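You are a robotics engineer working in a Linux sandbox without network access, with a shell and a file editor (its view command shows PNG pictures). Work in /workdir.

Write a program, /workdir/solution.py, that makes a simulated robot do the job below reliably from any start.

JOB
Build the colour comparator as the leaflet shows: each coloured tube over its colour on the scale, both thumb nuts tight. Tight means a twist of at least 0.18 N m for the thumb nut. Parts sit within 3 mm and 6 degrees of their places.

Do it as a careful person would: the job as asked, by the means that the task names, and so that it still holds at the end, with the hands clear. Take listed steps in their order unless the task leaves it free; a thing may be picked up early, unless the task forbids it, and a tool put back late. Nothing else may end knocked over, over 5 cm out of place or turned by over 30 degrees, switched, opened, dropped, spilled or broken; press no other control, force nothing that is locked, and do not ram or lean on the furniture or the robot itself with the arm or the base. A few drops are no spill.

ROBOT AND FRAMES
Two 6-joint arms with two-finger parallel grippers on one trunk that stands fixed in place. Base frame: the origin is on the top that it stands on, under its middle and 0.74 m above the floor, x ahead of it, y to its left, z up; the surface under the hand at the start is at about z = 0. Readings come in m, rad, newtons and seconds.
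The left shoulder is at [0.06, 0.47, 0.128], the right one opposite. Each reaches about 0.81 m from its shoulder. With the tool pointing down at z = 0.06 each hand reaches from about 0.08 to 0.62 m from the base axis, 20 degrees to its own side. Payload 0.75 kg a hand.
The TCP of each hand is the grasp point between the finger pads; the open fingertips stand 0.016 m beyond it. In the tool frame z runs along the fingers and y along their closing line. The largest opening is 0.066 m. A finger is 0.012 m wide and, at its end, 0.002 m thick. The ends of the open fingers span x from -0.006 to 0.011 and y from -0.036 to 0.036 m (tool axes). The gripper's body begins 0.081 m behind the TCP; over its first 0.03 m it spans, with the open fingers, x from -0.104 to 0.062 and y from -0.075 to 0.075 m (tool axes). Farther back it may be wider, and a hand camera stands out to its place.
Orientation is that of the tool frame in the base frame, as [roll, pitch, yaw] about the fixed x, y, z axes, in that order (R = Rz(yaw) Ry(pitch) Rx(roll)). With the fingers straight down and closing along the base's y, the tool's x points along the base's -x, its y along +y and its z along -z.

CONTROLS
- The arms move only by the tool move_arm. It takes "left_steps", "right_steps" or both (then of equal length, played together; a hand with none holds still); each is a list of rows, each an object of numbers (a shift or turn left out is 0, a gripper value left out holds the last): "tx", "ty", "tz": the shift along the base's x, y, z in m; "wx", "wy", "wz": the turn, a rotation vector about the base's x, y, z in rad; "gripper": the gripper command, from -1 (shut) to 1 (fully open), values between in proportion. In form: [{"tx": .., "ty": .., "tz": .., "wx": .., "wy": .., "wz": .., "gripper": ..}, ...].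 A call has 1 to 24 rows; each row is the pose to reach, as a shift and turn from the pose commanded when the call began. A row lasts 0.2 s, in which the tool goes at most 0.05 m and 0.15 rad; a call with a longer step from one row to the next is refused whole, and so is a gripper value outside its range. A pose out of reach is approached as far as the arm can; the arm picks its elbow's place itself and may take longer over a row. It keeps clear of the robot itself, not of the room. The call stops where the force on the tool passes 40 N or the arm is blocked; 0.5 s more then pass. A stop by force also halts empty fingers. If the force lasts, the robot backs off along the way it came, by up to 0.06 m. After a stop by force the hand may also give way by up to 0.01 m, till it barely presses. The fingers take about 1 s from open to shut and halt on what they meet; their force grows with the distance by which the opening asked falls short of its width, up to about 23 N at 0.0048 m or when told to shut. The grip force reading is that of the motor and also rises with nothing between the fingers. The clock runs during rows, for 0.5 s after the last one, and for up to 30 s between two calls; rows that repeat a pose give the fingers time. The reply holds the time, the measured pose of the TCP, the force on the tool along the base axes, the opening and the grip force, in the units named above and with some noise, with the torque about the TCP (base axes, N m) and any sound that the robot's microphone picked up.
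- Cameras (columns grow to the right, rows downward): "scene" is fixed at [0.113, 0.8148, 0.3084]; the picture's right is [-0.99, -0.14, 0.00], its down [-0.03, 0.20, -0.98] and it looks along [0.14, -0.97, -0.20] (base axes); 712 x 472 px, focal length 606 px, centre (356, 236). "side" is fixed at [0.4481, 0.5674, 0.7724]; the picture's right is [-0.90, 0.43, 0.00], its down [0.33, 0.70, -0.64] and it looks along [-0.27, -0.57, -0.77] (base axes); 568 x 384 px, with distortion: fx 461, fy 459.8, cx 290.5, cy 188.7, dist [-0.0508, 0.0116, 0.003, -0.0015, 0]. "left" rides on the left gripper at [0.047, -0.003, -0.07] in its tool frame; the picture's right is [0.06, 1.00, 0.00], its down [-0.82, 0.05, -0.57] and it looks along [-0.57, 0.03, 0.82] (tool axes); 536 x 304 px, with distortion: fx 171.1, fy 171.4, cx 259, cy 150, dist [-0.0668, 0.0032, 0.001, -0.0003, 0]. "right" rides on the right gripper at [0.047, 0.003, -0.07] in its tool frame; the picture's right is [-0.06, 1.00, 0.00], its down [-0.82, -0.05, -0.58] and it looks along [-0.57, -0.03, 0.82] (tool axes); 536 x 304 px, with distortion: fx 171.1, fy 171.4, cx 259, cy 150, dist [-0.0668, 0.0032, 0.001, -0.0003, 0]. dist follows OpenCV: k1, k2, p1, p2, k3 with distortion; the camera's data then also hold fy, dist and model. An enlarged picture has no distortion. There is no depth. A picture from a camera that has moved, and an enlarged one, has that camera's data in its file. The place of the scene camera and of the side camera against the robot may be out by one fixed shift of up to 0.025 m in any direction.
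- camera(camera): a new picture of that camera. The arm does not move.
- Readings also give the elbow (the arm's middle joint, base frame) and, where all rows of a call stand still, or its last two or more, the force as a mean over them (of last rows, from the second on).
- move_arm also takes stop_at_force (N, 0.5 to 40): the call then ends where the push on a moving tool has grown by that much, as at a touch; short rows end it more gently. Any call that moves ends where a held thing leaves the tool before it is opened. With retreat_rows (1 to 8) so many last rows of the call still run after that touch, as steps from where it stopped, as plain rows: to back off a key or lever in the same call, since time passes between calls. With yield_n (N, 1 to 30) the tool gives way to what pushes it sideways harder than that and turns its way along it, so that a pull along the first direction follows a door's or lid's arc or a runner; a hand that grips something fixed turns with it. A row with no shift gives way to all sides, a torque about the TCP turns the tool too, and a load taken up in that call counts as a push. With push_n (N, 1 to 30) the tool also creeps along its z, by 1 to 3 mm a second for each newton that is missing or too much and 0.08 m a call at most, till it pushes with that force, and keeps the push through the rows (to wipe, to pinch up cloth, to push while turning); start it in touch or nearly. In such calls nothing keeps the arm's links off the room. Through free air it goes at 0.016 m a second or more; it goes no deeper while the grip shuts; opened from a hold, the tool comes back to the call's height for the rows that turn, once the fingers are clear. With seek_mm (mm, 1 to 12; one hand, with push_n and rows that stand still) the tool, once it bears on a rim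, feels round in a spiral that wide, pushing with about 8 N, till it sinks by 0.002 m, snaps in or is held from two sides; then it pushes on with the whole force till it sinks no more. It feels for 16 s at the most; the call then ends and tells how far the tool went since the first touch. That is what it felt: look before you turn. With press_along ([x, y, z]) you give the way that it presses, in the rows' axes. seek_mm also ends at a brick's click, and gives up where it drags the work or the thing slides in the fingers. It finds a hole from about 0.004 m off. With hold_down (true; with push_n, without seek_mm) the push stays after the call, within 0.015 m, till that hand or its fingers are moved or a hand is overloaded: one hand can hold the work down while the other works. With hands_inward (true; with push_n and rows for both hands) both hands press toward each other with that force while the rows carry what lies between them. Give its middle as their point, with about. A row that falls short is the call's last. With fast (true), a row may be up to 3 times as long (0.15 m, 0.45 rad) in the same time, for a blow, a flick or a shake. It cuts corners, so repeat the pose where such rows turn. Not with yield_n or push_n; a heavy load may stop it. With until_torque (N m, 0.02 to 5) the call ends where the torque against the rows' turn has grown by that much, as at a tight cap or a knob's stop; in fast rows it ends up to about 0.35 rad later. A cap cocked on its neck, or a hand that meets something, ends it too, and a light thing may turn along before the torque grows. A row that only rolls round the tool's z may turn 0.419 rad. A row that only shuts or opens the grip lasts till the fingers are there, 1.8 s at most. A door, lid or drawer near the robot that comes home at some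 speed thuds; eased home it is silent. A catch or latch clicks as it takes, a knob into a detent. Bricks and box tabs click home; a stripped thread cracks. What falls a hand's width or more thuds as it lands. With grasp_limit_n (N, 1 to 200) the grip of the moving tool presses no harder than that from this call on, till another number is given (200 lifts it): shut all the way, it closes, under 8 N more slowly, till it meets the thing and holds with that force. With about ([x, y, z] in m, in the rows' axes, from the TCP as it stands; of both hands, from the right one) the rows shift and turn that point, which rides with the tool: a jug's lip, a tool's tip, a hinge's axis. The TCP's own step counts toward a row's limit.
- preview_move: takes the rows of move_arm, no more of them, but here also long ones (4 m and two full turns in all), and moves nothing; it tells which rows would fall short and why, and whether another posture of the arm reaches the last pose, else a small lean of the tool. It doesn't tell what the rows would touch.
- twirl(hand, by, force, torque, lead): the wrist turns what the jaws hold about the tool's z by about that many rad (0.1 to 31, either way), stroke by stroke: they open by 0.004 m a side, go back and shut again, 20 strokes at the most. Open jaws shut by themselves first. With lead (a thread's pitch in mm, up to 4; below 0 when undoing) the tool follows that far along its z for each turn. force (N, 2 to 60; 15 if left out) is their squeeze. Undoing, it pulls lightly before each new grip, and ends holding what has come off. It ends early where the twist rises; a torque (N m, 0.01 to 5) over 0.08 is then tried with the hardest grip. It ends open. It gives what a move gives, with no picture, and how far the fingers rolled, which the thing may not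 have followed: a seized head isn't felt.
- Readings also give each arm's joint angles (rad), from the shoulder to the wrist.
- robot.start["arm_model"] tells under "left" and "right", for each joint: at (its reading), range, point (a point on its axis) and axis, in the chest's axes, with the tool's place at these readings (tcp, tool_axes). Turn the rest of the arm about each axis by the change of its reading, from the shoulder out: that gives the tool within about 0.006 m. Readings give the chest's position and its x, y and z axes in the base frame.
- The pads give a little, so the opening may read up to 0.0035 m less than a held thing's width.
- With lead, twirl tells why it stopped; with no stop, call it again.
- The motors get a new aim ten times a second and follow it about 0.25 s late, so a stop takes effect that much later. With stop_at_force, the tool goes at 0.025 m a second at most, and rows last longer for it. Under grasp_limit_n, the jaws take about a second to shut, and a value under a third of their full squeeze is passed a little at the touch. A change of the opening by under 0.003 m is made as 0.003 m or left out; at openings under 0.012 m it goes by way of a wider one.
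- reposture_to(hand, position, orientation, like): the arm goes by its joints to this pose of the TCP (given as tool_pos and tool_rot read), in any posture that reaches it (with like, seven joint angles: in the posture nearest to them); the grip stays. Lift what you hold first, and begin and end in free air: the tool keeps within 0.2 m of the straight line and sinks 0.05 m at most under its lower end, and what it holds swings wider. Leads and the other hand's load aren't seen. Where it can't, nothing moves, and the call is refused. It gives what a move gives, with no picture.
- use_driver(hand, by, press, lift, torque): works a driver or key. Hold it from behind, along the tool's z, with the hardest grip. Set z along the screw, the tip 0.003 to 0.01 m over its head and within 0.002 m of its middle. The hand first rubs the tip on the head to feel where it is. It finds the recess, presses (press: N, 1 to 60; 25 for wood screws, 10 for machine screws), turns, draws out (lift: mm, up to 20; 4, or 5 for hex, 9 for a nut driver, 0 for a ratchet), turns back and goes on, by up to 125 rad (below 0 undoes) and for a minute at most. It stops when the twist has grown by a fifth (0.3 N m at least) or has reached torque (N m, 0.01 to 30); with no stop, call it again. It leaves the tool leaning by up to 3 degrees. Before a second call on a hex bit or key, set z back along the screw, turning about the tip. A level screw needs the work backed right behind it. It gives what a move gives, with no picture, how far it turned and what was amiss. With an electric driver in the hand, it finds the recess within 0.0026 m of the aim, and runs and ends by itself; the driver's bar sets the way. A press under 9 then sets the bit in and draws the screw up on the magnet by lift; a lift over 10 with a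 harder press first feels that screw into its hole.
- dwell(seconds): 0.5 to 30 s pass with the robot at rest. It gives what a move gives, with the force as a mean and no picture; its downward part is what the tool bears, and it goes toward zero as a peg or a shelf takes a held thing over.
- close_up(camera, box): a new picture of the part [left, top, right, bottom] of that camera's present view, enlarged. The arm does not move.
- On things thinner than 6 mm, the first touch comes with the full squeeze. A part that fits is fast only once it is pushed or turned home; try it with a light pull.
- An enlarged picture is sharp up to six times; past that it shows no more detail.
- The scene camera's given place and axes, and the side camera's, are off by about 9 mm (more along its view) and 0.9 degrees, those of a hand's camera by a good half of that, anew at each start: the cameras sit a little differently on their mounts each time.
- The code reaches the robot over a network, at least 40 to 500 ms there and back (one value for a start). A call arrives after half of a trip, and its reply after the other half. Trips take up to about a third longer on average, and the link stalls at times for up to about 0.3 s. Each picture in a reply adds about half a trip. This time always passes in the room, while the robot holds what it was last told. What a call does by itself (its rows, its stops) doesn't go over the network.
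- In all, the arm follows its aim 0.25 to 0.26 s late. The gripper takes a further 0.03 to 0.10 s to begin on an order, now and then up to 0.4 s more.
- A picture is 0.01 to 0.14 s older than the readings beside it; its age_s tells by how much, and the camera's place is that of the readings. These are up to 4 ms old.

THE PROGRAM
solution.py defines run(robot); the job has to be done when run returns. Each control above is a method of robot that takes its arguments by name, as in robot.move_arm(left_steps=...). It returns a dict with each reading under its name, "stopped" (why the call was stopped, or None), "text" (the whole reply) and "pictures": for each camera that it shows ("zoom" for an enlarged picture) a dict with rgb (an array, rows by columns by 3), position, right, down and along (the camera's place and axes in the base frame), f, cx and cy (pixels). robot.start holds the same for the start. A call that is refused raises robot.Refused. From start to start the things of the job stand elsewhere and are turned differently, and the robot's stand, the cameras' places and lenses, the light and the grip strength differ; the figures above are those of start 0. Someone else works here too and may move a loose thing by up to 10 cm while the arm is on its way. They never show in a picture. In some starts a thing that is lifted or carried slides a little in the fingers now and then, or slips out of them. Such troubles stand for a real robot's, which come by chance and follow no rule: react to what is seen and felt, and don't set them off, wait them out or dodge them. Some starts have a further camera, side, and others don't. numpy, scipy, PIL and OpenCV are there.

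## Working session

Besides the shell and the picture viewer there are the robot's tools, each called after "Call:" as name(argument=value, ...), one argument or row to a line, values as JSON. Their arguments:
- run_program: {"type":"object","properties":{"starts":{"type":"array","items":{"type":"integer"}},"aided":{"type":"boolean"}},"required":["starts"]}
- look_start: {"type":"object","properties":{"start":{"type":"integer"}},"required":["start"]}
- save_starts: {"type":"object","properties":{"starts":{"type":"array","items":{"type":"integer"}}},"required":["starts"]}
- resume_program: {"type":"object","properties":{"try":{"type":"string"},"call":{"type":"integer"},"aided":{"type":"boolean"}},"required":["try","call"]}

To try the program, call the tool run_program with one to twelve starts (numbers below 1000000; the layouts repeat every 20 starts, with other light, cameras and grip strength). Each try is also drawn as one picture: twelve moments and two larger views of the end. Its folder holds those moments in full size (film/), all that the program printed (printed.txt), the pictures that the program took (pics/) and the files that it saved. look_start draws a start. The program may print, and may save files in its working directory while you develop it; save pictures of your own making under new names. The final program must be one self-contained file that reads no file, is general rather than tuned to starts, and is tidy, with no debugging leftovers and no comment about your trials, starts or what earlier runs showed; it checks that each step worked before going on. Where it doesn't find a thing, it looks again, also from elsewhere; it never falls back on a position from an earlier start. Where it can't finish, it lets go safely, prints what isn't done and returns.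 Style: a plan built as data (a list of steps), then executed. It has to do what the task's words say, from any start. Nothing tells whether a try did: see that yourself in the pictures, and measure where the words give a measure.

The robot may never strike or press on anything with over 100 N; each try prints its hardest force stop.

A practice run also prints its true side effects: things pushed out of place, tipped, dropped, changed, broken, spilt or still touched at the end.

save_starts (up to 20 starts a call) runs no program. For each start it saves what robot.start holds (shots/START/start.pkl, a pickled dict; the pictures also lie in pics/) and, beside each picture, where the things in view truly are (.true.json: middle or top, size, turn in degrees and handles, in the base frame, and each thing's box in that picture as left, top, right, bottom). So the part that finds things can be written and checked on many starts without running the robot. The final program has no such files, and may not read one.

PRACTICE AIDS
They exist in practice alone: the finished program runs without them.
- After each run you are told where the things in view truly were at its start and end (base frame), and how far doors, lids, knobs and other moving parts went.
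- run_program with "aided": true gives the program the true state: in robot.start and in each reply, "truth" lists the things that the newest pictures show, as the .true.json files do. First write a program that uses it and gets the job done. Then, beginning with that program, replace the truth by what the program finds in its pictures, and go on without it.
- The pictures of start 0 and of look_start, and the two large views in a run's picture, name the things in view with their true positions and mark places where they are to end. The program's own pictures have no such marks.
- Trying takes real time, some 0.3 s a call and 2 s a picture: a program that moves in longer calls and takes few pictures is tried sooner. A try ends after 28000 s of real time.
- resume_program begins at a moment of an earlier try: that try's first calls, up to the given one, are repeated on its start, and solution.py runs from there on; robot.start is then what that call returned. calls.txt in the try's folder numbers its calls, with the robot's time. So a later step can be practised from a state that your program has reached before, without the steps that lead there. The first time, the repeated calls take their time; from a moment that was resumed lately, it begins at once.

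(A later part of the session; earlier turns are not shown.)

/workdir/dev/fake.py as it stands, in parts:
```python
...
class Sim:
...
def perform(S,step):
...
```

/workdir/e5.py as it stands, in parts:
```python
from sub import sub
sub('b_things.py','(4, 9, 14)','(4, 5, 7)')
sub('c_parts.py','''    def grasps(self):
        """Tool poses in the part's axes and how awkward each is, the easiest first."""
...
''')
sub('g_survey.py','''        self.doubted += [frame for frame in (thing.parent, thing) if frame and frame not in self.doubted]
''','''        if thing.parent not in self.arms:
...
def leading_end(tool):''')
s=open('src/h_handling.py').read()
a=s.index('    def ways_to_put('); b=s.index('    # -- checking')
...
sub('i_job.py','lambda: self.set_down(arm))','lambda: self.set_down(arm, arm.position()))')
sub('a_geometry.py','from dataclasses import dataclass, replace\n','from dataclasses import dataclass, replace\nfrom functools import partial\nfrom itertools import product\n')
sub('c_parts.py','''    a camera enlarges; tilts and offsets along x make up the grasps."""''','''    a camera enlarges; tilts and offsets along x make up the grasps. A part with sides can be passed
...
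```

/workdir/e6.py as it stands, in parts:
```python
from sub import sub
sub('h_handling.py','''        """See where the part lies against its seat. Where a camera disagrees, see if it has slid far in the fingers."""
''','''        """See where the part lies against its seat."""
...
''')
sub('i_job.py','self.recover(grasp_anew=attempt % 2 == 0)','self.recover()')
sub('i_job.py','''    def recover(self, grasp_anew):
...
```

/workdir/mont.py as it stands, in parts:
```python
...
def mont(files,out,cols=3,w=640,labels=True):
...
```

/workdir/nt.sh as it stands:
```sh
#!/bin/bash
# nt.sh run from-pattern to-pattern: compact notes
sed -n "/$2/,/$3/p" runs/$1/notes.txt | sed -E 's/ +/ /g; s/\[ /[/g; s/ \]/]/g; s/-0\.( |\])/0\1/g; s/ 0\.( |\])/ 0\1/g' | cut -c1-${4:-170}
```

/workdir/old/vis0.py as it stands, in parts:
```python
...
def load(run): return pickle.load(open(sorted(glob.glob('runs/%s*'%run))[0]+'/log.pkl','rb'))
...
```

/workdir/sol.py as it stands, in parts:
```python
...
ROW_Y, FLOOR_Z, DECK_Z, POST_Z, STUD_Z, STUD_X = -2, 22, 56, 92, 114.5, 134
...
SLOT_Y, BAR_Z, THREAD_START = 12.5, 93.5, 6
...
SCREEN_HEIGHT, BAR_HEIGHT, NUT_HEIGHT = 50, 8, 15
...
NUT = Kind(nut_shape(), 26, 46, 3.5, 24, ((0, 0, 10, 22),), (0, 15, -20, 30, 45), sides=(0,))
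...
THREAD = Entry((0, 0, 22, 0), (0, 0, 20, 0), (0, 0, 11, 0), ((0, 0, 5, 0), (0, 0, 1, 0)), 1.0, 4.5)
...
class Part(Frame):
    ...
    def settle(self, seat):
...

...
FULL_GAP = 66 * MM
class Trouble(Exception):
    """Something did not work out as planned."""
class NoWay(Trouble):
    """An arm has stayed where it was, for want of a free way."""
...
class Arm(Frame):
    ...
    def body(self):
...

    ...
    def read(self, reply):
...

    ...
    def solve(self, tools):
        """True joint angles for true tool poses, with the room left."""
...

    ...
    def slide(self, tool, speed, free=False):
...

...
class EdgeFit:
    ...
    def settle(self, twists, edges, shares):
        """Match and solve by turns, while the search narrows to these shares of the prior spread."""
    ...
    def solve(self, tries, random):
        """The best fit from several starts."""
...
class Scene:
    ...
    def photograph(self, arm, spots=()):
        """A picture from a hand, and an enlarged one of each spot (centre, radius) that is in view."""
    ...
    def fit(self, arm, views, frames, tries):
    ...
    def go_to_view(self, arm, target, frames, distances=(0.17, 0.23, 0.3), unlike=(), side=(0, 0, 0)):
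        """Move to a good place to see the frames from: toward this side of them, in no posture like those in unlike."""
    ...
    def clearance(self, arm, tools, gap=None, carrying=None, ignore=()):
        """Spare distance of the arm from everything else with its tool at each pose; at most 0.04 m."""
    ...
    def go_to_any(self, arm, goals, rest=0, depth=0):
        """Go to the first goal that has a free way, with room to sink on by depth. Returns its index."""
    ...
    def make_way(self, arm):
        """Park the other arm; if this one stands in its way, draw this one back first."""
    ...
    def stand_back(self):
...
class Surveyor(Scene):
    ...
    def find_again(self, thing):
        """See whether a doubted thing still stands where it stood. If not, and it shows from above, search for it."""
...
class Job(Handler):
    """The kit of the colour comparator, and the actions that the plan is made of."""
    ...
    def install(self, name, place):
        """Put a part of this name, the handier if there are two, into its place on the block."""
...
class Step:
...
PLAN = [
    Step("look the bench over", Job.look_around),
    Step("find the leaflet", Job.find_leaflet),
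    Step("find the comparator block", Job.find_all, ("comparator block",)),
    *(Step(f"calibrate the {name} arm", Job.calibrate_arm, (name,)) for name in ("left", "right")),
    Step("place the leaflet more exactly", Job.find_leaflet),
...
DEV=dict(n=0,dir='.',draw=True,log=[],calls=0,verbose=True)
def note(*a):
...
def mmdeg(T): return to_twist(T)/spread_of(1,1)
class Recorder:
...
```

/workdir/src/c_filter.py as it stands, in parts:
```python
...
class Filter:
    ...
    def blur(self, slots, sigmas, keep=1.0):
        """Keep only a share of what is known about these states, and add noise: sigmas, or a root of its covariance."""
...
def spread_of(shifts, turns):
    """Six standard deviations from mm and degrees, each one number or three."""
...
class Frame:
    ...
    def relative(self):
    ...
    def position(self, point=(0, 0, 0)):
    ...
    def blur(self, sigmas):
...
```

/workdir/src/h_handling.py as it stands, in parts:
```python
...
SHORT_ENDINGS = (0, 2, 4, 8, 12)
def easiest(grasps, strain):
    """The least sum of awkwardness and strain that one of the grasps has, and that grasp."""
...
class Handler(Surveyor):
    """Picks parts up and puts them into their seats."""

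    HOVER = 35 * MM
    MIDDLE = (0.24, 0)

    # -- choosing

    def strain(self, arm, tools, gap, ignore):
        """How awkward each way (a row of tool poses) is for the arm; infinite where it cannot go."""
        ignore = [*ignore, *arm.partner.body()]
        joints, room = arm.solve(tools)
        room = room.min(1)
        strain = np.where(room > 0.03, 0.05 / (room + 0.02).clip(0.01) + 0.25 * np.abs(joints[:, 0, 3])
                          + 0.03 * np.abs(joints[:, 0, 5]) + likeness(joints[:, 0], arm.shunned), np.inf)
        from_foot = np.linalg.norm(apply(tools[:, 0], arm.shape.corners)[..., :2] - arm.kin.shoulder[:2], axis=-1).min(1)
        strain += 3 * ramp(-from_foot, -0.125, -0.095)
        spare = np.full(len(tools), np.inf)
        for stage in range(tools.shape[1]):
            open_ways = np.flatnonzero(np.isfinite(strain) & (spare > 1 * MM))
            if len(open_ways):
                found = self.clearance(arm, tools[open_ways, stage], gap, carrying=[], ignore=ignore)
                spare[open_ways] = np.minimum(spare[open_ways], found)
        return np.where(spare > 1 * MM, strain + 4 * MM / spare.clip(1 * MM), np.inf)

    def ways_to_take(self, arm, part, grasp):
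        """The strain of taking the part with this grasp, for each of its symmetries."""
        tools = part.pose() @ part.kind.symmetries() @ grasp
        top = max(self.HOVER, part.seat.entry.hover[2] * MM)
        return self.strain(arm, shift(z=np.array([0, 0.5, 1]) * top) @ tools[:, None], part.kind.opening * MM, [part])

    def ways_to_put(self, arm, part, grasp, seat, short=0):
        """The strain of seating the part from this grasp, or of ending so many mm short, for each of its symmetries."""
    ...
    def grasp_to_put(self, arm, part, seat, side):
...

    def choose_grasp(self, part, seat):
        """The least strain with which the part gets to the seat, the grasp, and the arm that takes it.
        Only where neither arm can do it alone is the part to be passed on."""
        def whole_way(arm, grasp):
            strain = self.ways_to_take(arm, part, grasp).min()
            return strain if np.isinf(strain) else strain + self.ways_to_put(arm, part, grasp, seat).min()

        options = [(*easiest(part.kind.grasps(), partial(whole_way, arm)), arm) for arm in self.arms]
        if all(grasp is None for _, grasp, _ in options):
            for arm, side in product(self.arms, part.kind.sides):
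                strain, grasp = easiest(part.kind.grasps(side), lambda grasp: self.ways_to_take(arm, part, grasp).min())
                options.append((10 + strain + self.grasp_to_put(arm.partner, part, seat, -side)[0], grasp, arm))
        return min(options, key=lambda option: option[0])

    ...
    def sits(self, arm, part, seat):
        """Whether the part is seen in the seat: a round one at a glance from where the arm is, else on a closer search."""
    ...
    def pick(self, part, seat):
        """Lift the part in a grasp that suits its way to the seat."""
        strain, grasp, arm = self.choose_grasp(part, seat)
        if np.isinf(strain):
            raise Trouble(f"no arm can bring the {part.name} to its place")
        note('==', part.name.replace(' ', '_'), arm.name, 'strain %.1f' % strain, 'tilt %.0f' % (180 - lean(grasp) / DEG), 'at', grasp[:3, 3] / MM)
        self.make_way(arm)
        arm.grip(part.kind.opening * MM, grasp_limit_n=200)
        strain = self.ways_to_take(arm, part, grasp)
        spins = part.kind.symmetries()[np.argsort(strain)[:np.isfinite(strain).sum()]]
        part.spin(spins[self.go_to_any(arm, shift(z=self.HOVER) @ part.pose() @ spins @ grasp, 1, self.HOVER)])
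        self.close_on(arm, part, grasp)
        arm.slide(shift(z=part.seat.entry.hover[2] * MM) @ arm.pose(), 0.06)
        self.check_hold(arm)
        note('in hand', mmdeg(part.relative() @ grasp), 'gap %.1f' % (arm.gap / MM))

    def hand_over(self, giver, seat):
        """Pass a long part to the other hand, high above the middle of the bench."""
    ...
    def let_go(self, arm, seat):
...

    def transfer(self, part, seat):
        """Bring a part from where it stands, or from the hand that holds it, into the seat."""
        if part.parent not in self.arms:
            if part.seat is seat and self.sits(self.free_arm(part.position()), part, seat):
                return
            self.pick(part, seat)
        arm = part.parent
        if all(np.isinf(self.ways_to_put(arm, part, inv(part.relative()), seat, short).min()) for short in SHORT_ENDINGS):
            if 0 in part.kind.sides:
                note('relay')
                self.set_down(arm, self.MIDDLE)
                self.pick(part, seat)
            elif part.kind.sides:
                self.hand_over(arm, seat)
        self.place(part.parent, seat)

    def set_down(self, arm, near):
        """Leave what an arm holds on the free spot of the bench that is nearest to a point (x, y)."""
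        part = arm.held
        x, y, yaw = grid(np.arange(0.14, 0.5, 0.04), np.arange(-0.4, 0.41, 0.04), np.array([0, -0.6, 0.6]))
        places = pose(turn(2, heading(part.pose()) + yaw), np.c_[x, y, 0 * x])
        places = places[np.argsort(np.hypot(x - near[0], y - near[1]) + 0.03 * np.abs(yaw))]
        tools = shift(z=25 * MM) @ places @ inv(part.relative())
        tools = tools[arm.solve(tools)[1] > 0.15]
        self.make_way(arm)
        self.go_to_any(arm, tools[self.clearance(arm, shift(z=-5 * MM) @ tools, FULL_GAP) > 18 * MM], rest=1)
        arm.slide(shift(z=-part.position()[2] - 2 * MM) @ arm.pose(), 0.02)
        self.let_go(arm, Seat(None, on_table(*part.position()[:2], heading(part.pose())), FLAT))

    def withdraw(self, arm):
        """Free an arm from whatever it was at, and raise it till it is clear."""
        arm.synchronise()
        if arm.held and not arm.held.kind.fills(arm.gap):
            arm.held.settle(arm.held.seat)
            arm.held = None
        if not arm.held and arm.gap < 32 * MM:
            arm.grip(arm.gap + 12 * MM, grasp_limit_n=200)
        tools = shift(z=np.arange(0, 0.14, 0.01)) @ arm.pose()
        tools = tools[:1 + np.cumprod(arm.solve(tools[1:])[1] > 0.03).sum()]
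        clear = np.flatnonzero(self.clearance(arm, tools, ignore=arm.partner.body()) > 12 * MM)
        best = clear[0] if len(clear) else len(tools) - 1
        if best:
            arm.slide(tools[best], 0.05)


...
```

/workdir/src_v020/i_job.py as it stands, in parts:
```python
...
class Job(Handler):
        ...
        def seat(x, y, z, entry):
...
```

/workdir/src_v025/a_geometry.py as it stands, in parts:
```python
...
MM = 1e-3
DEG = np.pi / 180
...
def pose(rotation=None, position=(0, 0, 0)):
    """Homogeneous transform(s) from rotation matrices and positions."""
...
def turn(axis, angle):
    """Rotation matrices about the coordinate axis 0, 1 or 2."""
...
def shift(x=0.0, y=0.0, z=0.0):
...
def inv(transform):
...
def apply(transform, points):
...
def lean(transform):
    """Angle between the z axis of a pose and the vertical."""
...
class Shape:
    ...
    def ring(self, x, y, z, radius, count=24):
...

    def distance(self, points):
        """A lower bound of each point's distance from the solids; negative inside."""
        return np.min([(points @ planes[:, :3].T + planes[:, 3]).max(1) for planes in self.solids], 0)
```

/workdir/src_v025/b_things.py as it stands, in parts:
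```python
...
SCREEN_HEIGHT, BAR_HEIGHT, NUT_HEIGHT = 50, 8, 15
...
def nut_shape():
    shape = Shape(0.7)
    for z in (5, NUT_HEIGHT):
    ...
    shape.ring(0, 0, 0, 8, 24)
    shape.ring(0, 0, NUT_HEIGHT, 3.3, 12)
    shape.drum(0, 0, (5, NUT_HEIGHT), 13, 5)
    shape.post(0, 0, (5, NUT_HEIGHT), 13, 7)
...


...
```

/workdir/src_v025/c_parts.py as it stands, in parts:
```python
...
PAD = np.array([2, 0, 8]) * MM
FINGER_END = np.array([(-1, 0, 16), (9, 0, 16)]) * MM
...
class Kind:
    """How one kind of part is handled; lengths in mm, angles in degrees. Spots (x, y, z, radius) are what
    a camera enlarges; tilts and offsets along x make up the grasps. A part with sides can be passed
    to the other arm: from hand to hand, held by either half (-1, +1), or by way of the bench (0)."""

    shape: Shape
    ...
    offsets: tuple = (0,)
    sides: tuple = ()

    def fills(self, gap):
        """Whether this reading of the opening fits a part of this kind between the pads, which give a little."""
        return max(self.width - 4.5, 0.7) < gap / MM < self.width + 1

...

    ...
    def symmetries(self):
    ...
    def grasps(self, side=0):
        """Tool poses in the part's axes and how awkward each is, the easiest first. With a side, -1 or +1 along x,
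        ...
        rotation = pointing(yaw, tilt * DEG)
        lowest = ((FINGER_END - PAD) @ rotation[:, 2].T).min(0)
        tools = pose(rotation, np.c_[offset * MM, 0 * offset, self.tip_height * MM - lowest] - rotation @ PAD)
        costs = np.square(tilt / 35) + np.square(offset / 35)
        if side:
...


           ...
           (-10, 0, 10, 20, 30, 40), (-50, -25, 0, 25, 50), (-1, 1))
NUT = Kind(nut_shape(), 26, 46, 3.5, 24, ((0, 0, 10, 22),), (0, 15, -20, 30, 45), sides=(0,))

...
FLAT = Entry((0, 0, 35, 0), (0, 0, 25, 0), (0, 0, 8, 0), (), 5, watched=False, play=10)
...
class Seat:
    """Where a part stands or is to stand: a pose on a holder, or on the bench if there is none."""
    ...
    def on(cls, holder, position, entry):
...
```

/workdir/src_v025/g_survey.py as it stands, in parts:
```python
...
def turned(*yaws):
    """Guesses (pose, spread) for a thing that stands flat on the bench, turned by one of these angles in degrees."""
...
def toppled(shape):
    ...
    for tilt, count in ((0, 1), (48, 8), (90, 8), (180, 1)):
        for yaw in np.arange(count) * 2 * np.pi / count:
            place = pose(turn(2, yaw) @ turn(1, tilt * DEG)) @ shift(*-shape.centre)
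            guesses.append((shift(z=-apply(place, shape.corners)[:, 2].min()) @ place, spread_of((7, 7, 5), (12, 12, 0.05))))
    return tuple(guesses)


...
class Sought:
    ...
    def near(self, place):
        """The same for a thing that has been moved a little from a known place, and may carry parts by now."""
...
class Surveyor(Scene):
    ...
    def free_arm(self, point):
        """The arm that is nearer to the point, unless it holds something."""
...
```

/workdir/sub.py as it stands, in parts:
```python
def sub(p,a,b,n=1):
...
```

```bash
cd /workdir && cp -r src src_v026 && cat > e8.py <<'EOF'
from sub import sub
# shapes
sub('b_things.py','''    shape.ring(0, 0, NUT_HEIGHT, 3.3, 12)
''','''    for z in (0, NUT_HEIGHT):
        shape.ring(0, 0, z, 3.3, 12)
''')
sub('a_geometry.py','''    def distance(self, points):
''','''    def lying(self, yaw, tilt):
        """Its pose(s) on the bench with its middle over the origin, tilted about its y and then turned."""
        place = pose(turn(2, yaw) @ turn(1, tilt)) @ shift(*-self.centre)
        return shift(z=-apply(place, self.corners)[..., 2].min(-1)) @ place

    def distance(self, points):
''')
sub('g_survey.py','''        for yaw in np.arange(count) * 2 * np.pi / count:
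            place = pose(turn(2, yaw) @ turn(1, tilt * DEG)) @ shift(*-shape.centre)
            guesses.append((shift(z=-apply(place, shape.corners)[:, 2].min()) @ place, spread_of((7, 7, 5), (12, 12, 0.05))))
''','''        for yaw in np.arange(count) * 2 * np.pi / count:
            guesses.append((shape.lying(yaw, tilt * DEG), spread_of((7, 7, 5), (12, 12, 0.05))))
''')
# kinds
sub('c_parts.py','''    a camera enlarges; tilts and offsets along x make up the grasps. A part with sides can be passed
    to the other arm: from hand to hand, held by either half (-1, +1), or by way of the bench (0)."""
''','''    a camera enlarges; tilts and offsets along x make up the grasps. A part with sides can be taken anew:
    by the other hand while it is held by either half (-1, +1), or from the bench (0), where it can lie at the tilts in rests."""
''')
sub('c_parts.py','''    sides: tuple = ()

''','''    sides: tuple = ()
    rests: tuple = (0,)

''')
sub('c_parts.py','''        lowest = ((FINGER_END - PAD) @ rotation[:, 2].T).min(0)
        tools = pose(rotation, np.c_[offset * MM, 0 * offset, self.tip_height * MM - lowest] - rotation @ PAD)
''','''        ends = (FINGER_END - PAD) @ rotation[:, 2].T
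        height = np.where(np.abs(tilt) <= 90, self.tip_height * MM - ends.min(0),
                          self.shape.high[2] - self.tip_height * MM - ends.max(0))
        tools = pose(rotation, np.c_[offset * MM, 0 * offset, height] - rotation @ PAD)
''')
sub('c_parts.py','''NUT = Kind(nut_shape(), 26, 46, 3.5, 24, ((0, 0, 10, 22),), (0, 15, -20, 30, 45), sides=(0,))''',
'''NUT = Kind(nut_shape(), 26, 46, 3.5, 24, ((0, 0, 10, 22),), (0, 15, -20, 30, -41, 49, 90, -131, 139, 180),
           sides=(0,), rests=(0, 90, -90, 180))''')
# choosing
sub('h_handling.py','''    def ways_to_take(self, arm, part, grasp):
        """The strain of taking the part with this grasp, for each of its symmetries."""
        tools = part.pose() @ part.kind.symmetries() @ grasp
''','''    def ways_to_take(self, arm, part, place, grasp):
        """The strain of taking the part from a place with this grasp, for each of its symmetries."""
        tools = place @ part.kind.symmetries() @ grasp
''')
sub('h_handling.py','''    def choose_grasp(self, part, seat):
        """The least strain with which the part gets to the seat, the grasp, and the arm that takes it.
        Only where neither arm can do it alone is the part to be passed on."""
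        def whole_way(arm, grasp):
            strain = self.ways_to_take(arm, part, grasp).min()
            return strain if np.isinf(strain) else strain + self.ways_to_put(arm, part, grasp, seat).min()
''','''    def choose_grasp(self, part, place, seat):
        """The least strain with which the part gets from a place to the seat, the grasp, and the arm that takes it.
        Only where no grasp serves for the whole way is the part to be taken anew."""
        def taking(arm, grasp):
            return self.ways_to_take(arm, part, place, grasp).min()

        def whole_way(arm, grasp):
            strain = taking(arm, grasp)
            return strain if np.isinf(strain) else strain + self.ways_to_put(arm, part, grasp, seat).min()
''')
sub('h_handling.py','''                strain, grasp = easiest(part.kind.grasps(side), lambda grasp: self.ways_to_take(arm, part, grasp).min())
                options.append((10 + strain + self.grasp_to_put(arm.partner, part, seat, -side)[0], grasp, arm))
''','''                strain, grasp = easiest(part.kind.grasps(side), partial(taking, arm))
                onward = self.grasp_to_put(arm.partner, part, seat, -side)[0] if side else 0
                options.append((10 + strain + onward, grasp, arm))
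''')
sub('h_handling.py','self.choose_grasp(part, seat)','self.choose_grasp(part, part.pose(), seat)')
sub('i_job.py','self.choose_grasp(part, seat)','self.choose_grasp(part, part.pose(), seat)')
sub('h_handling.py','strain = self.ways_to_take(arm, part, grasp)\n','strain = self.ways_to_take(arm, part, part.pose(), grasp)\n')
s=open('src/h_handling.py').read()
a=s.index('    def transfer(self'); b=s.index('    def withdraw(self')
s=s[:a]+'''    def transfer(self, part, seat):
        """Bring a part from where it stands, or from the hand that holds it, into the seat."""
        if part.parent not in self.arms and part.seat is seat and self.sits(self.free_arm(part.position()), part, seat):
            return
        for _ in range(5):
            if part.parent not in self.arms:
                self.pick(part, seat)
            arm, grasp = part.parent, inv(part.relative())
            if any(np.isfinite(self.ways_to_put(arm, part, grasp, seat, short).min()) for short in SHORT_ENDINGS):
                return self.place(arm, seat)
            if 0 in part.kind.sides:
                note('relay')
                self.set_down(arm, self.MIDDLE, lambda place: self.choose_grasp(part, place, seat)[0])
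            elif part.kind.sides:
                self.hand_over(arm, seat)
        raise Trouble(f"the {part.name} cannot be seated from this grasp")

    def set_down(self, arm, near, onward=lambda place: 0):
        """Leave what an arm holds on a free spot of the bench, as upright as the grasp allows: near a point (x, y),
        and where the strain of going onward is small."""
        part = arm.held
        x, y, yaw = self.random.uniform((0.12, -0.4, -np.pi), (0.48, 0.4, np.pi), (2000, 3)).T
        for rest in part.kind.rests:
            places = shift(x, y) @ part.shape.lying(yaw, rest * DEG)
            tools = places @ inv(part.relative())
            free = np.flatnonzero((tools[:, 2, 2] < -0.55) & (arm.solve(tools)[1] > 0.15))[:400]
            free = free[self.clearance(arm, shift(z=20 * MM) @ tools[free], FULL_GAP, ignore=arm.partner.body()) > 18 * MM]
            ways = shift(z=np.array([0, 25]) * MM) @ tools[free, None]
            strain = self.strain(arm, ways, part.kind.opening * MM, [part]) + 8 * np.hypot(x[free] - near[0], y[free] - near[1])
            if np.isfinite(strain).any():
                break
        else:
            raise NoWay(f"there is no free spot for the {part.name}")
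        best = np.argsort(strain)[:min(np.isfinite(strain).sum(), 16)]
        best = free[sorted(best, key=lambda index: strain[index] + onward(places[free[index]]))]
        self.make_way(arm)
        place = places[best[self.go_to_any(arm, shift(z=25 * MM) @ tools[best], 1, 25 * MM)]]
        note('set down', rest, mmdeg(place)[:3], 'onward', onward(place))
        arm.slide(shift(z=-1.5 * MM) @ place @ inv(part.relative()), 0.02)
        self.let_go(arm, Seat(None, place, FLAT))

'''+s[b:]
open('src/h_handling.py','w').write(s)
EOF
python3 e8.py && python3 build.py main && sed -n '/^def shift/,/^def /p;/^def apply/,/^def /p;/^def turn/,/^def /p' src/a_geometry.py; cat dev/fake.py | head -60
```

```text
def turn(axis, angle):
    """Rotation matrices about the coordinate axis 0, 1 or 2."""
    angle = np.asarray(angle, float)
    a, b = (axis + 1) % 3, (axis + 2) % 3
    out = np.zeros(angle.shape + (3, 3))
    out[..., axis, axis] = 1
    out[..., a, a] = out[..., b, b] = np.cos(angle)
    out[..., b, a], out[..., a, b] = np.sin(angle), -np.sin(angle)
    return out


def shift(x=0.0, y=0.0, z=0.0):
def shift(x=0.0, y=0.0, z=0.0):
    return pose(position=np.stack(np.broadcast_arrays(x, y, z), -1))


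def on_table(x, y, yaw):
def apply(transform, points):
    points = np.asarray(points, float)
    if points.ndim == 1:
        return transform[..., :3, :3] @ points + transform[..., :3, 3]
    return points @ np.swapaxes(transform[..., :3, :3], -1, -2) + transform[..., None, :3, 3]


def rotation_vector(rotation):
"""kinematic stand-in for the robot: no pictures; looks succeed at once"""
import sys; sys.path.insert(0,'.')
import solution as M
from solution import *
from scipy.spatial.transform import Rotation as Ro
class Sim:
    class Refused(Exception): pass
    def __init__(s,n):
        s.start=pickle.load(open('shots/%d/start.pkl'%n,'rb')); s.n=n; s.r={k:v for k,v in s.start.items() if k not in('pictures','arm_model','truth')}; s.r.setdefault('text',''); s.r.setdefault('stopped',None); s.rows=0; s.width=0.0
        s.cmd={h:pose(Ro.from_euler('xyz',s.r[h+'_tool_rot']).as_matrix(),s.r[h+'_tool_pos']) for h in('left','right')}
    def out(s):
        for h,T in s.cmd.items(): s.r[h+'_tool_pos']=T[:3,3].tolist(); s.r[h+'_tool_rot']=Ro.from_matrix(T[:3,:3]).as_euler('xyz').tolist()
        return dict(s.r)
    def move_arm(s,**k):
        for h in s.cmd:
            if h+'_steps' in k:
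                prev=np.zeros(6); assert len(k[h+'_steps'])<=24
                for row in k[h+'_steps']:
                    x=np.array([row[a] for a in('tx','ty','tz','wx','wy','wz')]); s.rows+=1
                    assert np.linalg.norm(x[:3]-prev[:3])<0.05 and (Ro.from_rotvec(x[3:])*Ro.from_rotvec(prev[3:]).inv()).magnitude()<0.15,(x,prev); prev=x
                    if 'gripper' in row: s.r[h+'_finger_gap']=0.033*(row['gripper']+1) or s.width
                T=s.cmd[h]; s.cmd[h]=pose(Ro.from_rotvec(x[3:]).as_matrix()@T[:3,:3],T[:3,3]+x[:3])
        return s.out()
    def preview_move(s,**k): return {'text':'every row is in reach'}
    def reposture_to(s,hand,position,orientation,like):
        s.cmd[hand]=pose(Ro.from_euler('xyz',orientation).as_matrix(),position); return s.out()
M.Arm.SAG=0; M.Arm.FRICTION=np.zeros(6)
M.Scene.look=lambda self,arm,frames,*a,**k:list(frames)
M.Scene.photograph=lambda *a,**k:[None]
M.Scene.register=lambda self,arm,views,frames,*a,**k:list(frames)
M.Scene.fit=lambda self,arm,views,frames,*a:Fit(0,0,0,np.ones((1,3)))
M.Scene.fuse=lambda *a:None
DEV['dir']=os.environ.get('FD','v')
def run_down(self):
    self.scene.robot.r.width=0.024; self.take_hold(self.first); self.arm.grip(0.038); self.nut.put(self.seat.holder,self.seat.local,np.zeros(6))
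M.Tightening.run_down=run_down; M.Tightening.pull_tight=lambda *a:None
LEAF=pickle.load(open('dev/leaflets.pkl','rb'))
def candidates(S,thing):
    T=layout_truth(S.robot.r.n)
    if thing is S.leaflet: return [LEAF[S.robot.r.n]]
    t=truths(T,{'comparator block':'comparator block','tube rack':'red standard tube','parts rest':'top bar','thumb nut':'thumb nut'}[thing.name])[[t for t in S.things if t.name==thing.name].index(thing)]
    return [on_table(*t['centre'][:2],t['yaw']*DEG)]
M.Surveyor.candidates=candidates
def read_colours(S,holder,patches,side):
    target=apply(holder.pose(),np.mean(patches,(0,1))*MM); arm=S.free_arm(target); S.park(arm.partner)
    side=holder.pose()[:3,:3]@side; S.go_to_view(arm,target,[holder],side=side); d=arm.camera.position()-target
    note('VIEW',holder.name,'%.0f'%(np.arccos(d@side/np.linalg.norm(d))/DEG))
    return dict(zip(HUES,range(7) if holder is S.block else (4,0,7,2,5,1,3)))
M.Surveyor.read_colours=read_colours
_pick=M.Handler.pick
def pick(self,part,seat):
    self.robot.r.width=(part.kind.width-1.2)*MM; _pick(self,part,seat)
M.Handler.pick=pick
def perform(S,step):
    try: step.action(S,*step.arguments)
    except Trouble as e:
        note('TROUBLE',e)
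        if any(a.held for a in S.arms): raise
M.Job.perform=perform
if __name__=='__main__':
```

```bash
cd /workdir && sed -n '60,80p' dev/fake.py; cat > dev/flipfake.py <<'EOF'
import sys; sys.path.insert(0,'dev')
from fake import *
for n in map(int,sys.argv[1:]):
    R=Sim(n); R.r['n']=n; W=Recorder(R); W.r=R
    R.n=n; job=Job(W); note('####',n); rng=np.random.default_rng(n)
    for step in PLAN[:11]: job.perform(step)
    for t in job.things:
        if t.name=='screen': t.settle(job.seats['slot'])
        if t.name=='top bar': t.settle(job.seats['posts'])
        if t.name.endswith(' tube'): t.settle(job.seats[t.name.split()[0]])
    for nut,tilt in zip([t for t in job.things if t.name=='thumb nut'],(180,90) if n%2 else (90,180)):
        place=shift(*nut.position()[:2])@nut.shape.lying(rng.uniform(0,7),tilt*DEG); nut.settle(Seat(None,place,FLAT))
    for stud in('left stud','right stud'):
        t0=time.process_time()
        try: job.install('thumb nut',stud)
        except Trouble as e: note('TROUBLE',e); break
        note('CPU %.0f'%(time.process_time()-t0))
EOF
export OMP_NUM_THREADS=1; rm -f v/f?/notes.txt; (FD=v/f0 python3 dev/flipfake.py 0 2 4 6 8 10 12 14 16 18 > v/f0/out.txt 2>&1 & FD=v/f1 python3 dev/flipfake.py 1 3 5 7 9 11 13 15 17 19 > v/f1/out.txt 2>&1; wait); cat v/f?/out.txt | tail -20
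cat > ff.py <<'EOF'
for d in('v/f0','v/f1'):
    out=''
    for l in open(d+'/notes.txt'):
        l=l.split('] ',1)[1].strip(); w=l.split()
        if l.startswith('####'): out+='\n'+w[-1]+':'
        elif l.startswith('=='): out+=' %s%s/%s'%(w[2][0].upper(),w[6],w[4])
        elif l.startswith('TROUBLE'): out+=' !!'+l[8:]+'!!'
        elif l.startswith('set down'): out+=' ->%s(%.1f)'%(w[2],float(w[-1]))
        elif l.startswith('CPU'): out+=' [%ss] |'%w[1]
    print(out)
EOF
python3 ff.py
```

```text
if __name__=='__main__':
    open(DEV['dir']+'/notes.txt','w')
    for n in map(int,sys.argv[1:]):
        note('#### layout',n); s=Sim(n); M.run(s); print(n,'rows',s.rows)

0: R90/19.9 [3s] | L131/25.6 ->-90(3.7) L49/3.7 [8s] |
2: R90/9.0 [2s] | R131/25.5 ->-90(3.8) R49/3.8 [5s] |
4: R41/4.4 [3s] | R131/25.6 ->-90(3.9) R49/3.9 [5s] |
6: R90/18.0 ->90(3.9) L49/3.9 [4s] | R131/25.5 ->-90(4.4) R49/4.4 [5s] |
8: R131/25.3 ->-90(3.8) R49/3.8 [9s] | R131/25.5 ->-90(3.8) R49/3.8 [5s] |
10: R49/3.6 [2s] | R131/25.5 ->-90(3.8) R49/3.8 [8s] |
12: R131/25.5 ->-90(3.9) L49/3.9 [7s] | !!no arm can bring the thumb nut to its place!!
14: R41/4.1 [2s] | R131/25.5 ->-90(3.7) R49/3.7 [7s] |
16: R90/9.1 [2s] | R131/25.5 ->-90(3.8) R49/3.8 [7s] |
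18: L90/8.8 !!the left arm found no free way!!

1: R90/17.5 ->90(3.8) R49/3.8 [8s] | R131/25.5 ->-90(4.0) R49/4.0 [5s] |
3: R90/18.5 [2s] | R131/25.5 ->-90(3.9) L49/3.9 [7s] |
5: R41/13.5 ->0(1.8) L0/1.8 [15s] | R131/25.5 ->-90(4.0) R41/4.0 [6s] |
7: R49/3.7 [3s] | R131/25.5 ->-90(9.0) R90/9.0 !!the right arm found no free way!!
9: R90/10.2 [3s] | R131/25.5 ->-90(4.0) L49/4.0 [8s] |
11: R49/3.9 [2s] | R131/25.6 ->-90(3.7) R49/3.7 [6s] |
13: R41/4.1 [1s] | R131/25.5 ->-90(3.9) R49/3.9 [7s] |
15: R131/25.5 ->-90(3.8) R49/3.8 [6s] | L131/25.5 ->-90(4.3) L49/4.3 [5s] |
17: R49/3.6 [3s] | R131/25.5 ->-90(3.8) R49/3.8 [5s] |
19: R131/25.5 ->-90(3.9) L49/3.9 [6s] | !!no arm can bring the thumb nut to its place!!
```

```bash
cd /workdir && cat > e9.py <<'EOF'
from sub import sub
sub('c_parts.py','''(0, 15, -20, 30, -41, 49, 90, -131, 139, 180),
           sides=(0,)''','''
           (0, 15, -20, 30, 49, -41, 65, -65, 90, -90, 115, -115, 139, -131, 160, -160, 180), sides=(0,)''')
sub('c_parts.py','''22),), 
''','''22),),
''')
sub('h_handling.py','''        room = room.min(1)
''','''        room = room.min(1) * (lean_down(tools[:, 0]) < self.MOST_LEAN)
''')
sub('h_handling.py','''(tools[:, 2, 2] < -0.55)''','''(lean_down(tools) < self.MOST_LEAN)''')
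sub('h_handling.py','''    MIDDLE = (0.24, 0)
''','''    MIDDLE = (0.24, 0)
    MOST_LEAN = 62 * DEG
''')
EOF
python3 e9.py; sed -n '/^def lean/,/^def /p' src/a_geometry.py; grep -n 'lean(' src/*.py | cut -c1-140
```

```text
def lean(transform):
    """Angle between the z axis of a pose and the vertical."""
    return np.arccos(np.clip(transform[2, 2], -1, 1))


def pointing(yaw, tilt):
src/a_geometry.py:96:def lean(transform):
src/c_parts.py:128:        return max(np.hypot(*off[:2, 3]), off[2, 3], -off[2, 3] / 2) < self.entry.play * MM and lean(off) < 5 * DEG
src/h_handling.py:49:        note('miss', stage, out.ravel()[:6 if self.entry.span else 3], 'lean %.1f' % (lean(inv(self.goal(stage)) @ self
src/h_handling.py:287:        note('==', part.name.replace(' ', '_'), arm.name, 'strain %.1f' % strain, 'tilt %.0f' % (180 - lean(grasp) / D
src/h_handling.py:305:        note('relay', taker.name, 'tilt %.0f' % (180 - lean(grasp) / DEG), 'at', grasp[:3, 3] / MM)
src/h_handling.py:408:        note('tighten', self.arm.name, 'roll %.1f %.1f' % (self.first, self.last), 'lean %.0f' % (180 - lean(self.tool
```

```bash
cd /workdir && cat > e10.py <<'EOF'
from sub import sub
sub('a_geometry.py','''    return np.arccos(np.clip(transform[2, 2], -1, 1))
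''','''    return np.arccos(np.clip(transform[..., 2, 2], -1, 1))
''')
sub('h_handling.py','(lean_down(tools[:, 0]) < self.MOST_LEAN)','(np.pi - lean(tools[:, 0]) < self.MOST_LEAN)')
sub('h_handling.py','(lean_down(tools) < self.MOST_LEAN)','(np.pi - lean(tools) < self.MOST_LEAN)')
EOF
python3 e10.py; python3 build.py main
export OMP_NUM_THREADS=1; rm -f v/f?/notes.txt; (FD=v/f0 python3 dev/flipfake.py 0 2 12 16 18 > v/f0/out.txt 2>&1 & FD=v/f1 python3 dev/flipfake.py 3 7 9 19 > v/f1/out.txt 2>&1; wait); cat v/f?/out.txt | tail -20; python3 ff.py
cat > dev/flip.py <<'EOF'
def stage(job,nut,tilts,rests):
    nut.kind=replace(NUT,tilts=tilts,rests=rests)
    job.pick(nut,job.seats['left stud']); job.set_down(nut.parent,job.MIDDLE); nut.kind=NUT
def pictures(job,nut,label):
    arm=job.free_arm(nut.position()); job.make_way(arm); postures=[]
    for side in ((0,0,1),(-0.7,0,0.7),(0,0.7,0.7),(0,-0.7,0.7)):
        target=apply(nut.pose(),nut.shape.centre)
        job.go_to_view(arm,target,[nut],(0.22,0.27,0.32),postures,side=0.5*np.array(side)); postures.append(arm.q)
        views=job.photograph(arm,[(target,0.045)]); nut.blur(spread_of(1,1)); job.fit(arm,views,[nut],4); note('DATA',label,DEV['n'])
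def body(robot):
    job=Job(robot)
    for step in PLAN[:9]: job.perform(step)
    job.seats={n:Seat.on(job.block,(s*STUD_X,ROW_Y,BAR_Z+BAR_HEIGHT+THREAD_START),THREAD) for n,s in(('left stud',-1),('right stud',1))}
    nuts=[t for t in job.things if t.name=='thumb nut']
    for nut,stud in zip(nuts,job.seats):
        note('STEP stage')
        job.chosen[stud]=nut
        stage(job,nut,(49,-41),(90,-90)); pictures(job,nut,'edge')
        if stud=='left stud':
            job.doubted.append(nut); job.find_again(nut)
            stage(job,nut,(139,-131),(180,)); pictures(job,nut,'upside')
        else: pictures(job,nuts[0],'stud')
        note('STEP recover')
        job.doubted.append(nut); job.find_again(nut)
        job.perform(Step('x',Job.install,('thumb nut',stud)))
    job.stand_back()
exec(open('/dev/null').read())
EOF
sed -i '$d' dev/flip.py; echo 'run=guarded(body)' >> dev/flip.py; python3 build.py main flip
```

```text
0: R90/19.4 ->-90(4.0) L49/4.0 [8s] | L131/25.6 ->-90(3.7) L49/3.7 [7s] |
2: R65/15.1 ->-90(3.8) R49/3.8 [9s] | R131/25.5 ->-90(3.8) R49/3.8 [6s] |
12: R131/25.5 ->-90(3.9) L49/3.9 [7s] | !!no arm can bring the thumb nut to its place!!
16: R65/14.7 ->90(3.8) L49/3.8 [8s] | R131/25.5 ->-90(3.7) R49/3.7 [7s] |
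18: L90/17.5 ->-90(4.1) L41/4.1 [8s] | R131/25.5 ->-90(4.0) R49/4.0 [7s] |

3: R65/15.2 ->-90(3.8) L49/3.8 !!the left arm found no free way!!
7: R49/3.7 [3s] | R131/25.5 ->-90(15.0) L65/15.0 ->-90(3.9) L49/3.9 [12s] |
9: R90/17.5 ->90(3.9) L49/3.9 [8s] | R131/25.5 ->-90(3.9) R49/3.9 [6s] |
19: R131/25.5 ->-90(3.9) L49/3.9 [7s] | !!no arm can bring the thumb nut to its place!!
```

Call:
run_program(
  starts=[80,89],
  aided=true,
)

```text
start 80: the program ran to its end; ended at 226 s after 139 calls; force stops 0; side effects: none; picture: runs/027_start80/film.png
truly, at the start (base frame, m): comparator block middle [0.275, -0.053, 0.057], turned -99.0 degrees; red standard tube middle [0.232, 0.264, 0.04], turned -60.0 degrees; orange standard tube middle [0.155, 0.277, 0.04], turned -60.0 degrees; yellow standard tube middle [0.284, 0.294, 0.04], turned -60.0 degrees; green standard tube middle [0.205, 0.191, 0.04], turned -60.0 degrees; teal standard tube middle [0.257, 0.221, 0.04], turned -60.0 degrees; blue standard tube middle [0.18, 0.234, 0.04], turned -60.0 degrees; purple standard tube middle [0.207, 0.307, 0.04], turned -60.0 degrees; long sample cell middle [0.259, 0.337, 0.064], turned -60.0 degrees; long sample cell middle [0.309, 0.251, 0.064], turned -60.0 degrees; milky screen middle [0.331, -0.308, 0.029], turned 179.0 degrees; top bar middle [0.332, -0.26, 0.018], turned 179.0 degrees; thumb nut middle [0.219, -0.402, 0.008], turned 1.0 degrees; thumb nut middle [0.404, -0.057, 0.008], turned 106.0 degrees; tube block middle [0.232, 0.264, 0.014], turned -60.0 degrees; parts rest middle [0.331, -0.283, 0.01], turned 179.0 degrees
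truly, at the end (base frame, m): comparator block middle [0.275, -0.053, 0.057], turned -99.0 degrees; red standard tube middle [0.232, 0.264, 0.04], turned -60.0 degrees; orange standard tube middle [0.155, 0.277, 0.04], turned -60.0 degrees; yellow standard tube middle [0.284, 0.294, 0.04], turned -60.0 degrees; green standard tube middle [0.205, 0.191, 0.04], turned -60.0 degrees; teal standard tube middle [0.257, 0.221, 0.04], turned -60.0 degrees; blue standard tube middle [0.18, 0.234, 0.04], turned -60.0 degrees; purple standard tube middle [0.207, 0.307, 0.04], turned -60.0 degrees; long sample cell middle [0.259, 0.337, 0.064], turned -60.0 degrees; long sample cell middle [0.309, 0.251, 0.064], turned -60.0 degrees; milky screen middle [0.331, -0.308, 0.029], turned 179.0 degrees; top bar middle [0.332, -0.26, 0.018], turned 179.0 degrees; thumb nut middle [0.219, -0.402, 0.008], turned 1.0 degrees; thumb nut middle [0.125, 0.127, 0.008], turned 164.0 degrees; tube block middle [0.232, 0.264, 0.014], turned -60.0 degrees; parts rest middle [0.331, -0.283, 0.01], turned 179.0 degrees
Traceback (most recent call last):
  File "solution.py", line 2343, in run
    try: body(R)
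         ~~~~^^^
  File "solution.py", line 2370, in body
    stage(job,nut,(139,-131),(180,)); pictures(job,nut,'upside')
    ~~~~~^^^^^^^^^^^^^^^^^^^^^^^^^^^
  File "solution.py", line 2352, in stage
    job.pick(nut,job.seats['left stud']); job.set_down(nut.parent,job.MIDDLE); nut.kind=NUT
    ~~~~~~~~^^^^^^^^^^^^^^^^^^^^^^^^^^^^
  File "solution.py", line 1860, in pick
    raise Trouble(f"no arm can bring the {part.name} to its place")
<run_path>.Trouble: no arm can bring the thumb nut to its place

calls 139 cpu 38

start 89: the program ran to its end; ended at 244 s after 137 calls; force stops 0; side effects: none; picture: runs/027_start89/film.png
truly, at the start (base frame, m): comparator block middle [0.193, -0.062, 0.057], turned -93.0 degrees; red standard tube middle [0.152, 0.228, 0.04], turned -85.0 degrees; orange standard tube middle [0.088, 0.272, 0.04], turned -85.0 degrees; yellow standard tube middle [0.212, 0.233, 0.04], turned -85.0 degrees; green standard tube middle [0.097, 0.173, 0.04], turned -85.0 degrees; teal standard tube middle [0.157, 0.178, 0.04], turned -85.0 degrees; blue standard tube middle [0.092, 0.222, 0.04], turned -85.0 degrees; purple standard tube middle [0.148, 0.278, 0.04], turned -85.0 degrees; long sample cell middle [0.207, 0.283, 0.064], turned -85.0 degrees; long sample cell middle [0.216, 0.184, 0.064], turned -85.0 degrees; milky screen middle [0.204, -0.362, 0.029], turned 169.0 degrees; top bar middle [0.213, -0.315, 0.018], turned 169.0 degrees; thumb nut middle [0.102, -0.179, 0.008], turned -46.0 degrees; thumb nut middle [0.308, -0.041, 0.008], turned -39.0 degrees; leaflet middle [0.502, -0.038, 0.133], turned -98.0 degrees; tube block middle [0.152, 0.228, 0.014], turned -85.0 degrees
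truly, at the end (base frame, m): comparator block middle [0.193, -0.062, 0.057], turned -93.0 degrees; red standard tube middle [0.152, 0.228, 0.04], turned -85.0 degrees; orange standard tube middle [0.088, 0.272, 0.04], turned -85.0 degrees; yellow standard tube middle [0.212, 0.233, 0.04], turned -85.0 degrees; green standard tube middle [0.097, 0.173, 0.04], turned -85.0 degrees; teal standard tube middle [0.157, 0.178, 0.04], turned -85.0 degrees; blue standard tube middle [0.092, 0.222, 0.04], turned -85.0 degrees; purple standard tube middle [0.148, 0.278, 0.04], turned -85.0 degrees; long sample cell middle [0.207, 0.283, 0.064], turned -85.0 degrees; long sample cell middle [0.216, 0.184, 0.064], turned -85.0 degrees; milky screen middle [0.204, -0.362, 0.029], turned 169.0 degrees; top bar middle [0.213, -0.315, 0.018], turned 169.0 degrees; thumb nut middle [0.102, -0.179, 0.008], turned -46.0 degrees; thumb nut middle [0.276, -0.024, 0.012], turned 130.0 degrees; leaflet middle [0.502, -0.038, 0.133], turned -98.0 degrees; tube block middle [0.152, 0.228, 0.014], turned -85.0 degrees
Traceback (most recent call last):
  File "solution.py", line 2343, in run
    try: body(R)
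         ~~~~^^^
  File "solution.py", line 2370, in body
    stage(job,nut,(139,-131),(180,)); pictures(job,nut,'upside')
    ~~~~~^^^^^^^^^^^^^^^^^^^^^^^^^^^
  File "solution.py", line 2352, in stage
    job.pick(nut,job.seats['left stud']); job.set_down(nut.parent,job.MIDDLE); nut.kind=NUT
    ~~~~~~~~^^^^^^^^^^^^^^^^^^^^^^^^^^^^
  File "solution.py", line 1860, in pick
    raise Trouble(f"no arm can bring the {part.name} to its place")
<run_path>.Trouble: no arm can bring the thumb nut to its place

calls 137 cpu 37
```

```bash
cd /workdir && export OMP_NUM_THREADS=1; for s in 80 89; do ./nt.sh 027_start$s 'STEP stage' 'zzzz' 170 | awk '/ fit /{n++; if(n>8) next} {print}'; python3 tw.py 027_start$s 90 200 nut; done; python3 - <<'EOF'
import pickle,cv2,numpy as np
from mont import mont
ims=[]
for s in (80,89):
    L=pickle.load(open('runs/027_start%d/log.pkl'%s,'rb'))
    idx=[i for i in range(len(L)) if L[i][0]=='close_up'][-8:]
    for i in idx:
        im=cv2.imdecode(L[i][2]['pictures']['zoom']['rgb'],1)[:,:,::-1].copy(); cv2.putText(im,'%d:%d'%(s,i),(4,20),0,0.7,(0,0,255),2); ims.append(im)
mont(ims,'v/a.png',4,340)
print([t for t in L[idx[-1]][2]['truth'] if 'nut' in t['name']])
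EOF
```

```text
[92] STEP stage
[92] == thumb_nut left strain 3.5 tilt 41 at [6.76 0 16.23]
[100] fit 57 0.0s thumb nut 0.91/0.90/156 d[-1.7 0.6 -1.7 0.2 -0.1 -0.1]
[103] fit 58 0.0s thumb nut 0.88/0.84/158 d[-0.1 0.4 -0.1 0 0 -0.1]
[104] grasp err [-0.18 -0.09 -1.43 0.03 0.11 -0.05]
[108] fit 59 0.0s thumb nut 0.89/0.87/112 d[0.2 0.1 -0.5 0.1 0.5 0]
[108] in hand [0.82 0.07 1.23 -0.05 0.51 -0.02] gap 23.8
[112] set down -90 [137.06 118.34 13.] onward 0
[121] fit 60 0.1s thumb nut 0.23/0.23/194 d[-0.5 -2.1 -6. 0.1 -1.2 0.2]
[121] DATA edge 60
[126] fit 61 0.1s thumb nut 0.12/0.06/206 d[-1.5 0.3 -1.9 -0.1 0.4 0]
[126] DATA edge 61
[130] fit 62 0.1s thumb nut 0.16/0.09/204 d[-2.2 -3.6 0.2 -2.5 -0.5 0.1]
[130] DATA edge 62
[135] fit 63 0.1s thumb nut 0.23/0.15/198 d[-1. 3.4 -3.6 1. -0.2 0]
[135] DATA edge 63
[139] fit 64 0.1s thumb nut 0.21/0.15/168 d[3.6 -11. -0.1 0 0 0]
[139] confirm thumb nut 2 [0.18 0.79 0.79 0.19 0.46 0.31 0.37 0.34 0.41 0.27 0.26 0.33 0.32 0.39 0.35 0.26 0.27 0.4 0.26]
91:(219, -402, 8, 0) 91:(404, -57, 8, 0) 107:(404, -56, 27, 1) 120:(125, 127, 8, 0)
[91] STEP stage
[91] == thumb_nut left strain 3.5 tilt 41 at [6.76 0 16.23]
[98] fit 57 0.0s thumb nut 0.85/0.82/160 d[-0.4 0.7 -2.6 0.2 -0.1 -0.2]
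[101] fit 58 0.0s thumb nut 0.89/0.87/158 d[0.2 0 0.5 0 0.1 0]
[102] grasp err [-0.63 -0.12 -0.3 0.09 -0.08 0.14]
[106] fit 59 0.0s thumb nut 0.89/0.82/126 d[-0.1 0.1 -0.3 0 0.6 0]
[106] in hand [1.05 0.05 -0.11 -0.03 0.74 -0.02] gap 24.6
[109] set down -90 [277.15 -28.87 13.] onward 0
[120] fit 60 0.0s thumb nut 0.81/0.77/198 d[-2.8 -0.3 1.1 -0.7 0.1 0]
[120] DATA edge 60
[124] fit 61 0.0s thumb nut 0.90/0.85/206 d[-4.8 1.3 0.8 -0.8 -0.5 0]
[124] DATA edge 61
[128] fit 62 0.0s thumb nut 0.89/0.84/198 d[-4.1 -0.3 0.5 -0.4 -0.6 0]
[128] DATA edge 62
[133] fit 63 0.0s thumb nut 0.90/0.82/204 d[-3. 1.1 3.1 -1.3 0.5 -0.1]
[133] DATA edge 63
[137] fit 64 0.1s thumb nut 0.44/0.37/170 d[-3.3 -1.1 0.1 0 0 0]
[137] confirm thumb nut 15 [0.4 0.29 0.28 0.21 0.38 0.36 0.44 0.36 0.16 0.25 0.74 0.4 0.33 0.59 0.46 0.85 0.4 0.43 0.4]
90:(102, -179, 8, 0) 90:(308, -41, 8, 0) 105:(309, -40, 27, 0) 119:(276, -24, 12, 90)
[{'name': 'thumb nut', 'centre': [0.102, -0.179, 0.008], 'size': [0.026, 0.026, 0.015], 'yaw': -46.0, 'tilt': 0, 'foot_top_z': [0.0, 0.015]}, {'name': 'thumb nut', 'centre': [0.276, -0.024, 0.012], 'size': [0.026, 0.026, 0.015], 'yaw': 130.0, 'tilt': 90, 'foot_top_z': [-0.005, 0.029]}]
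```

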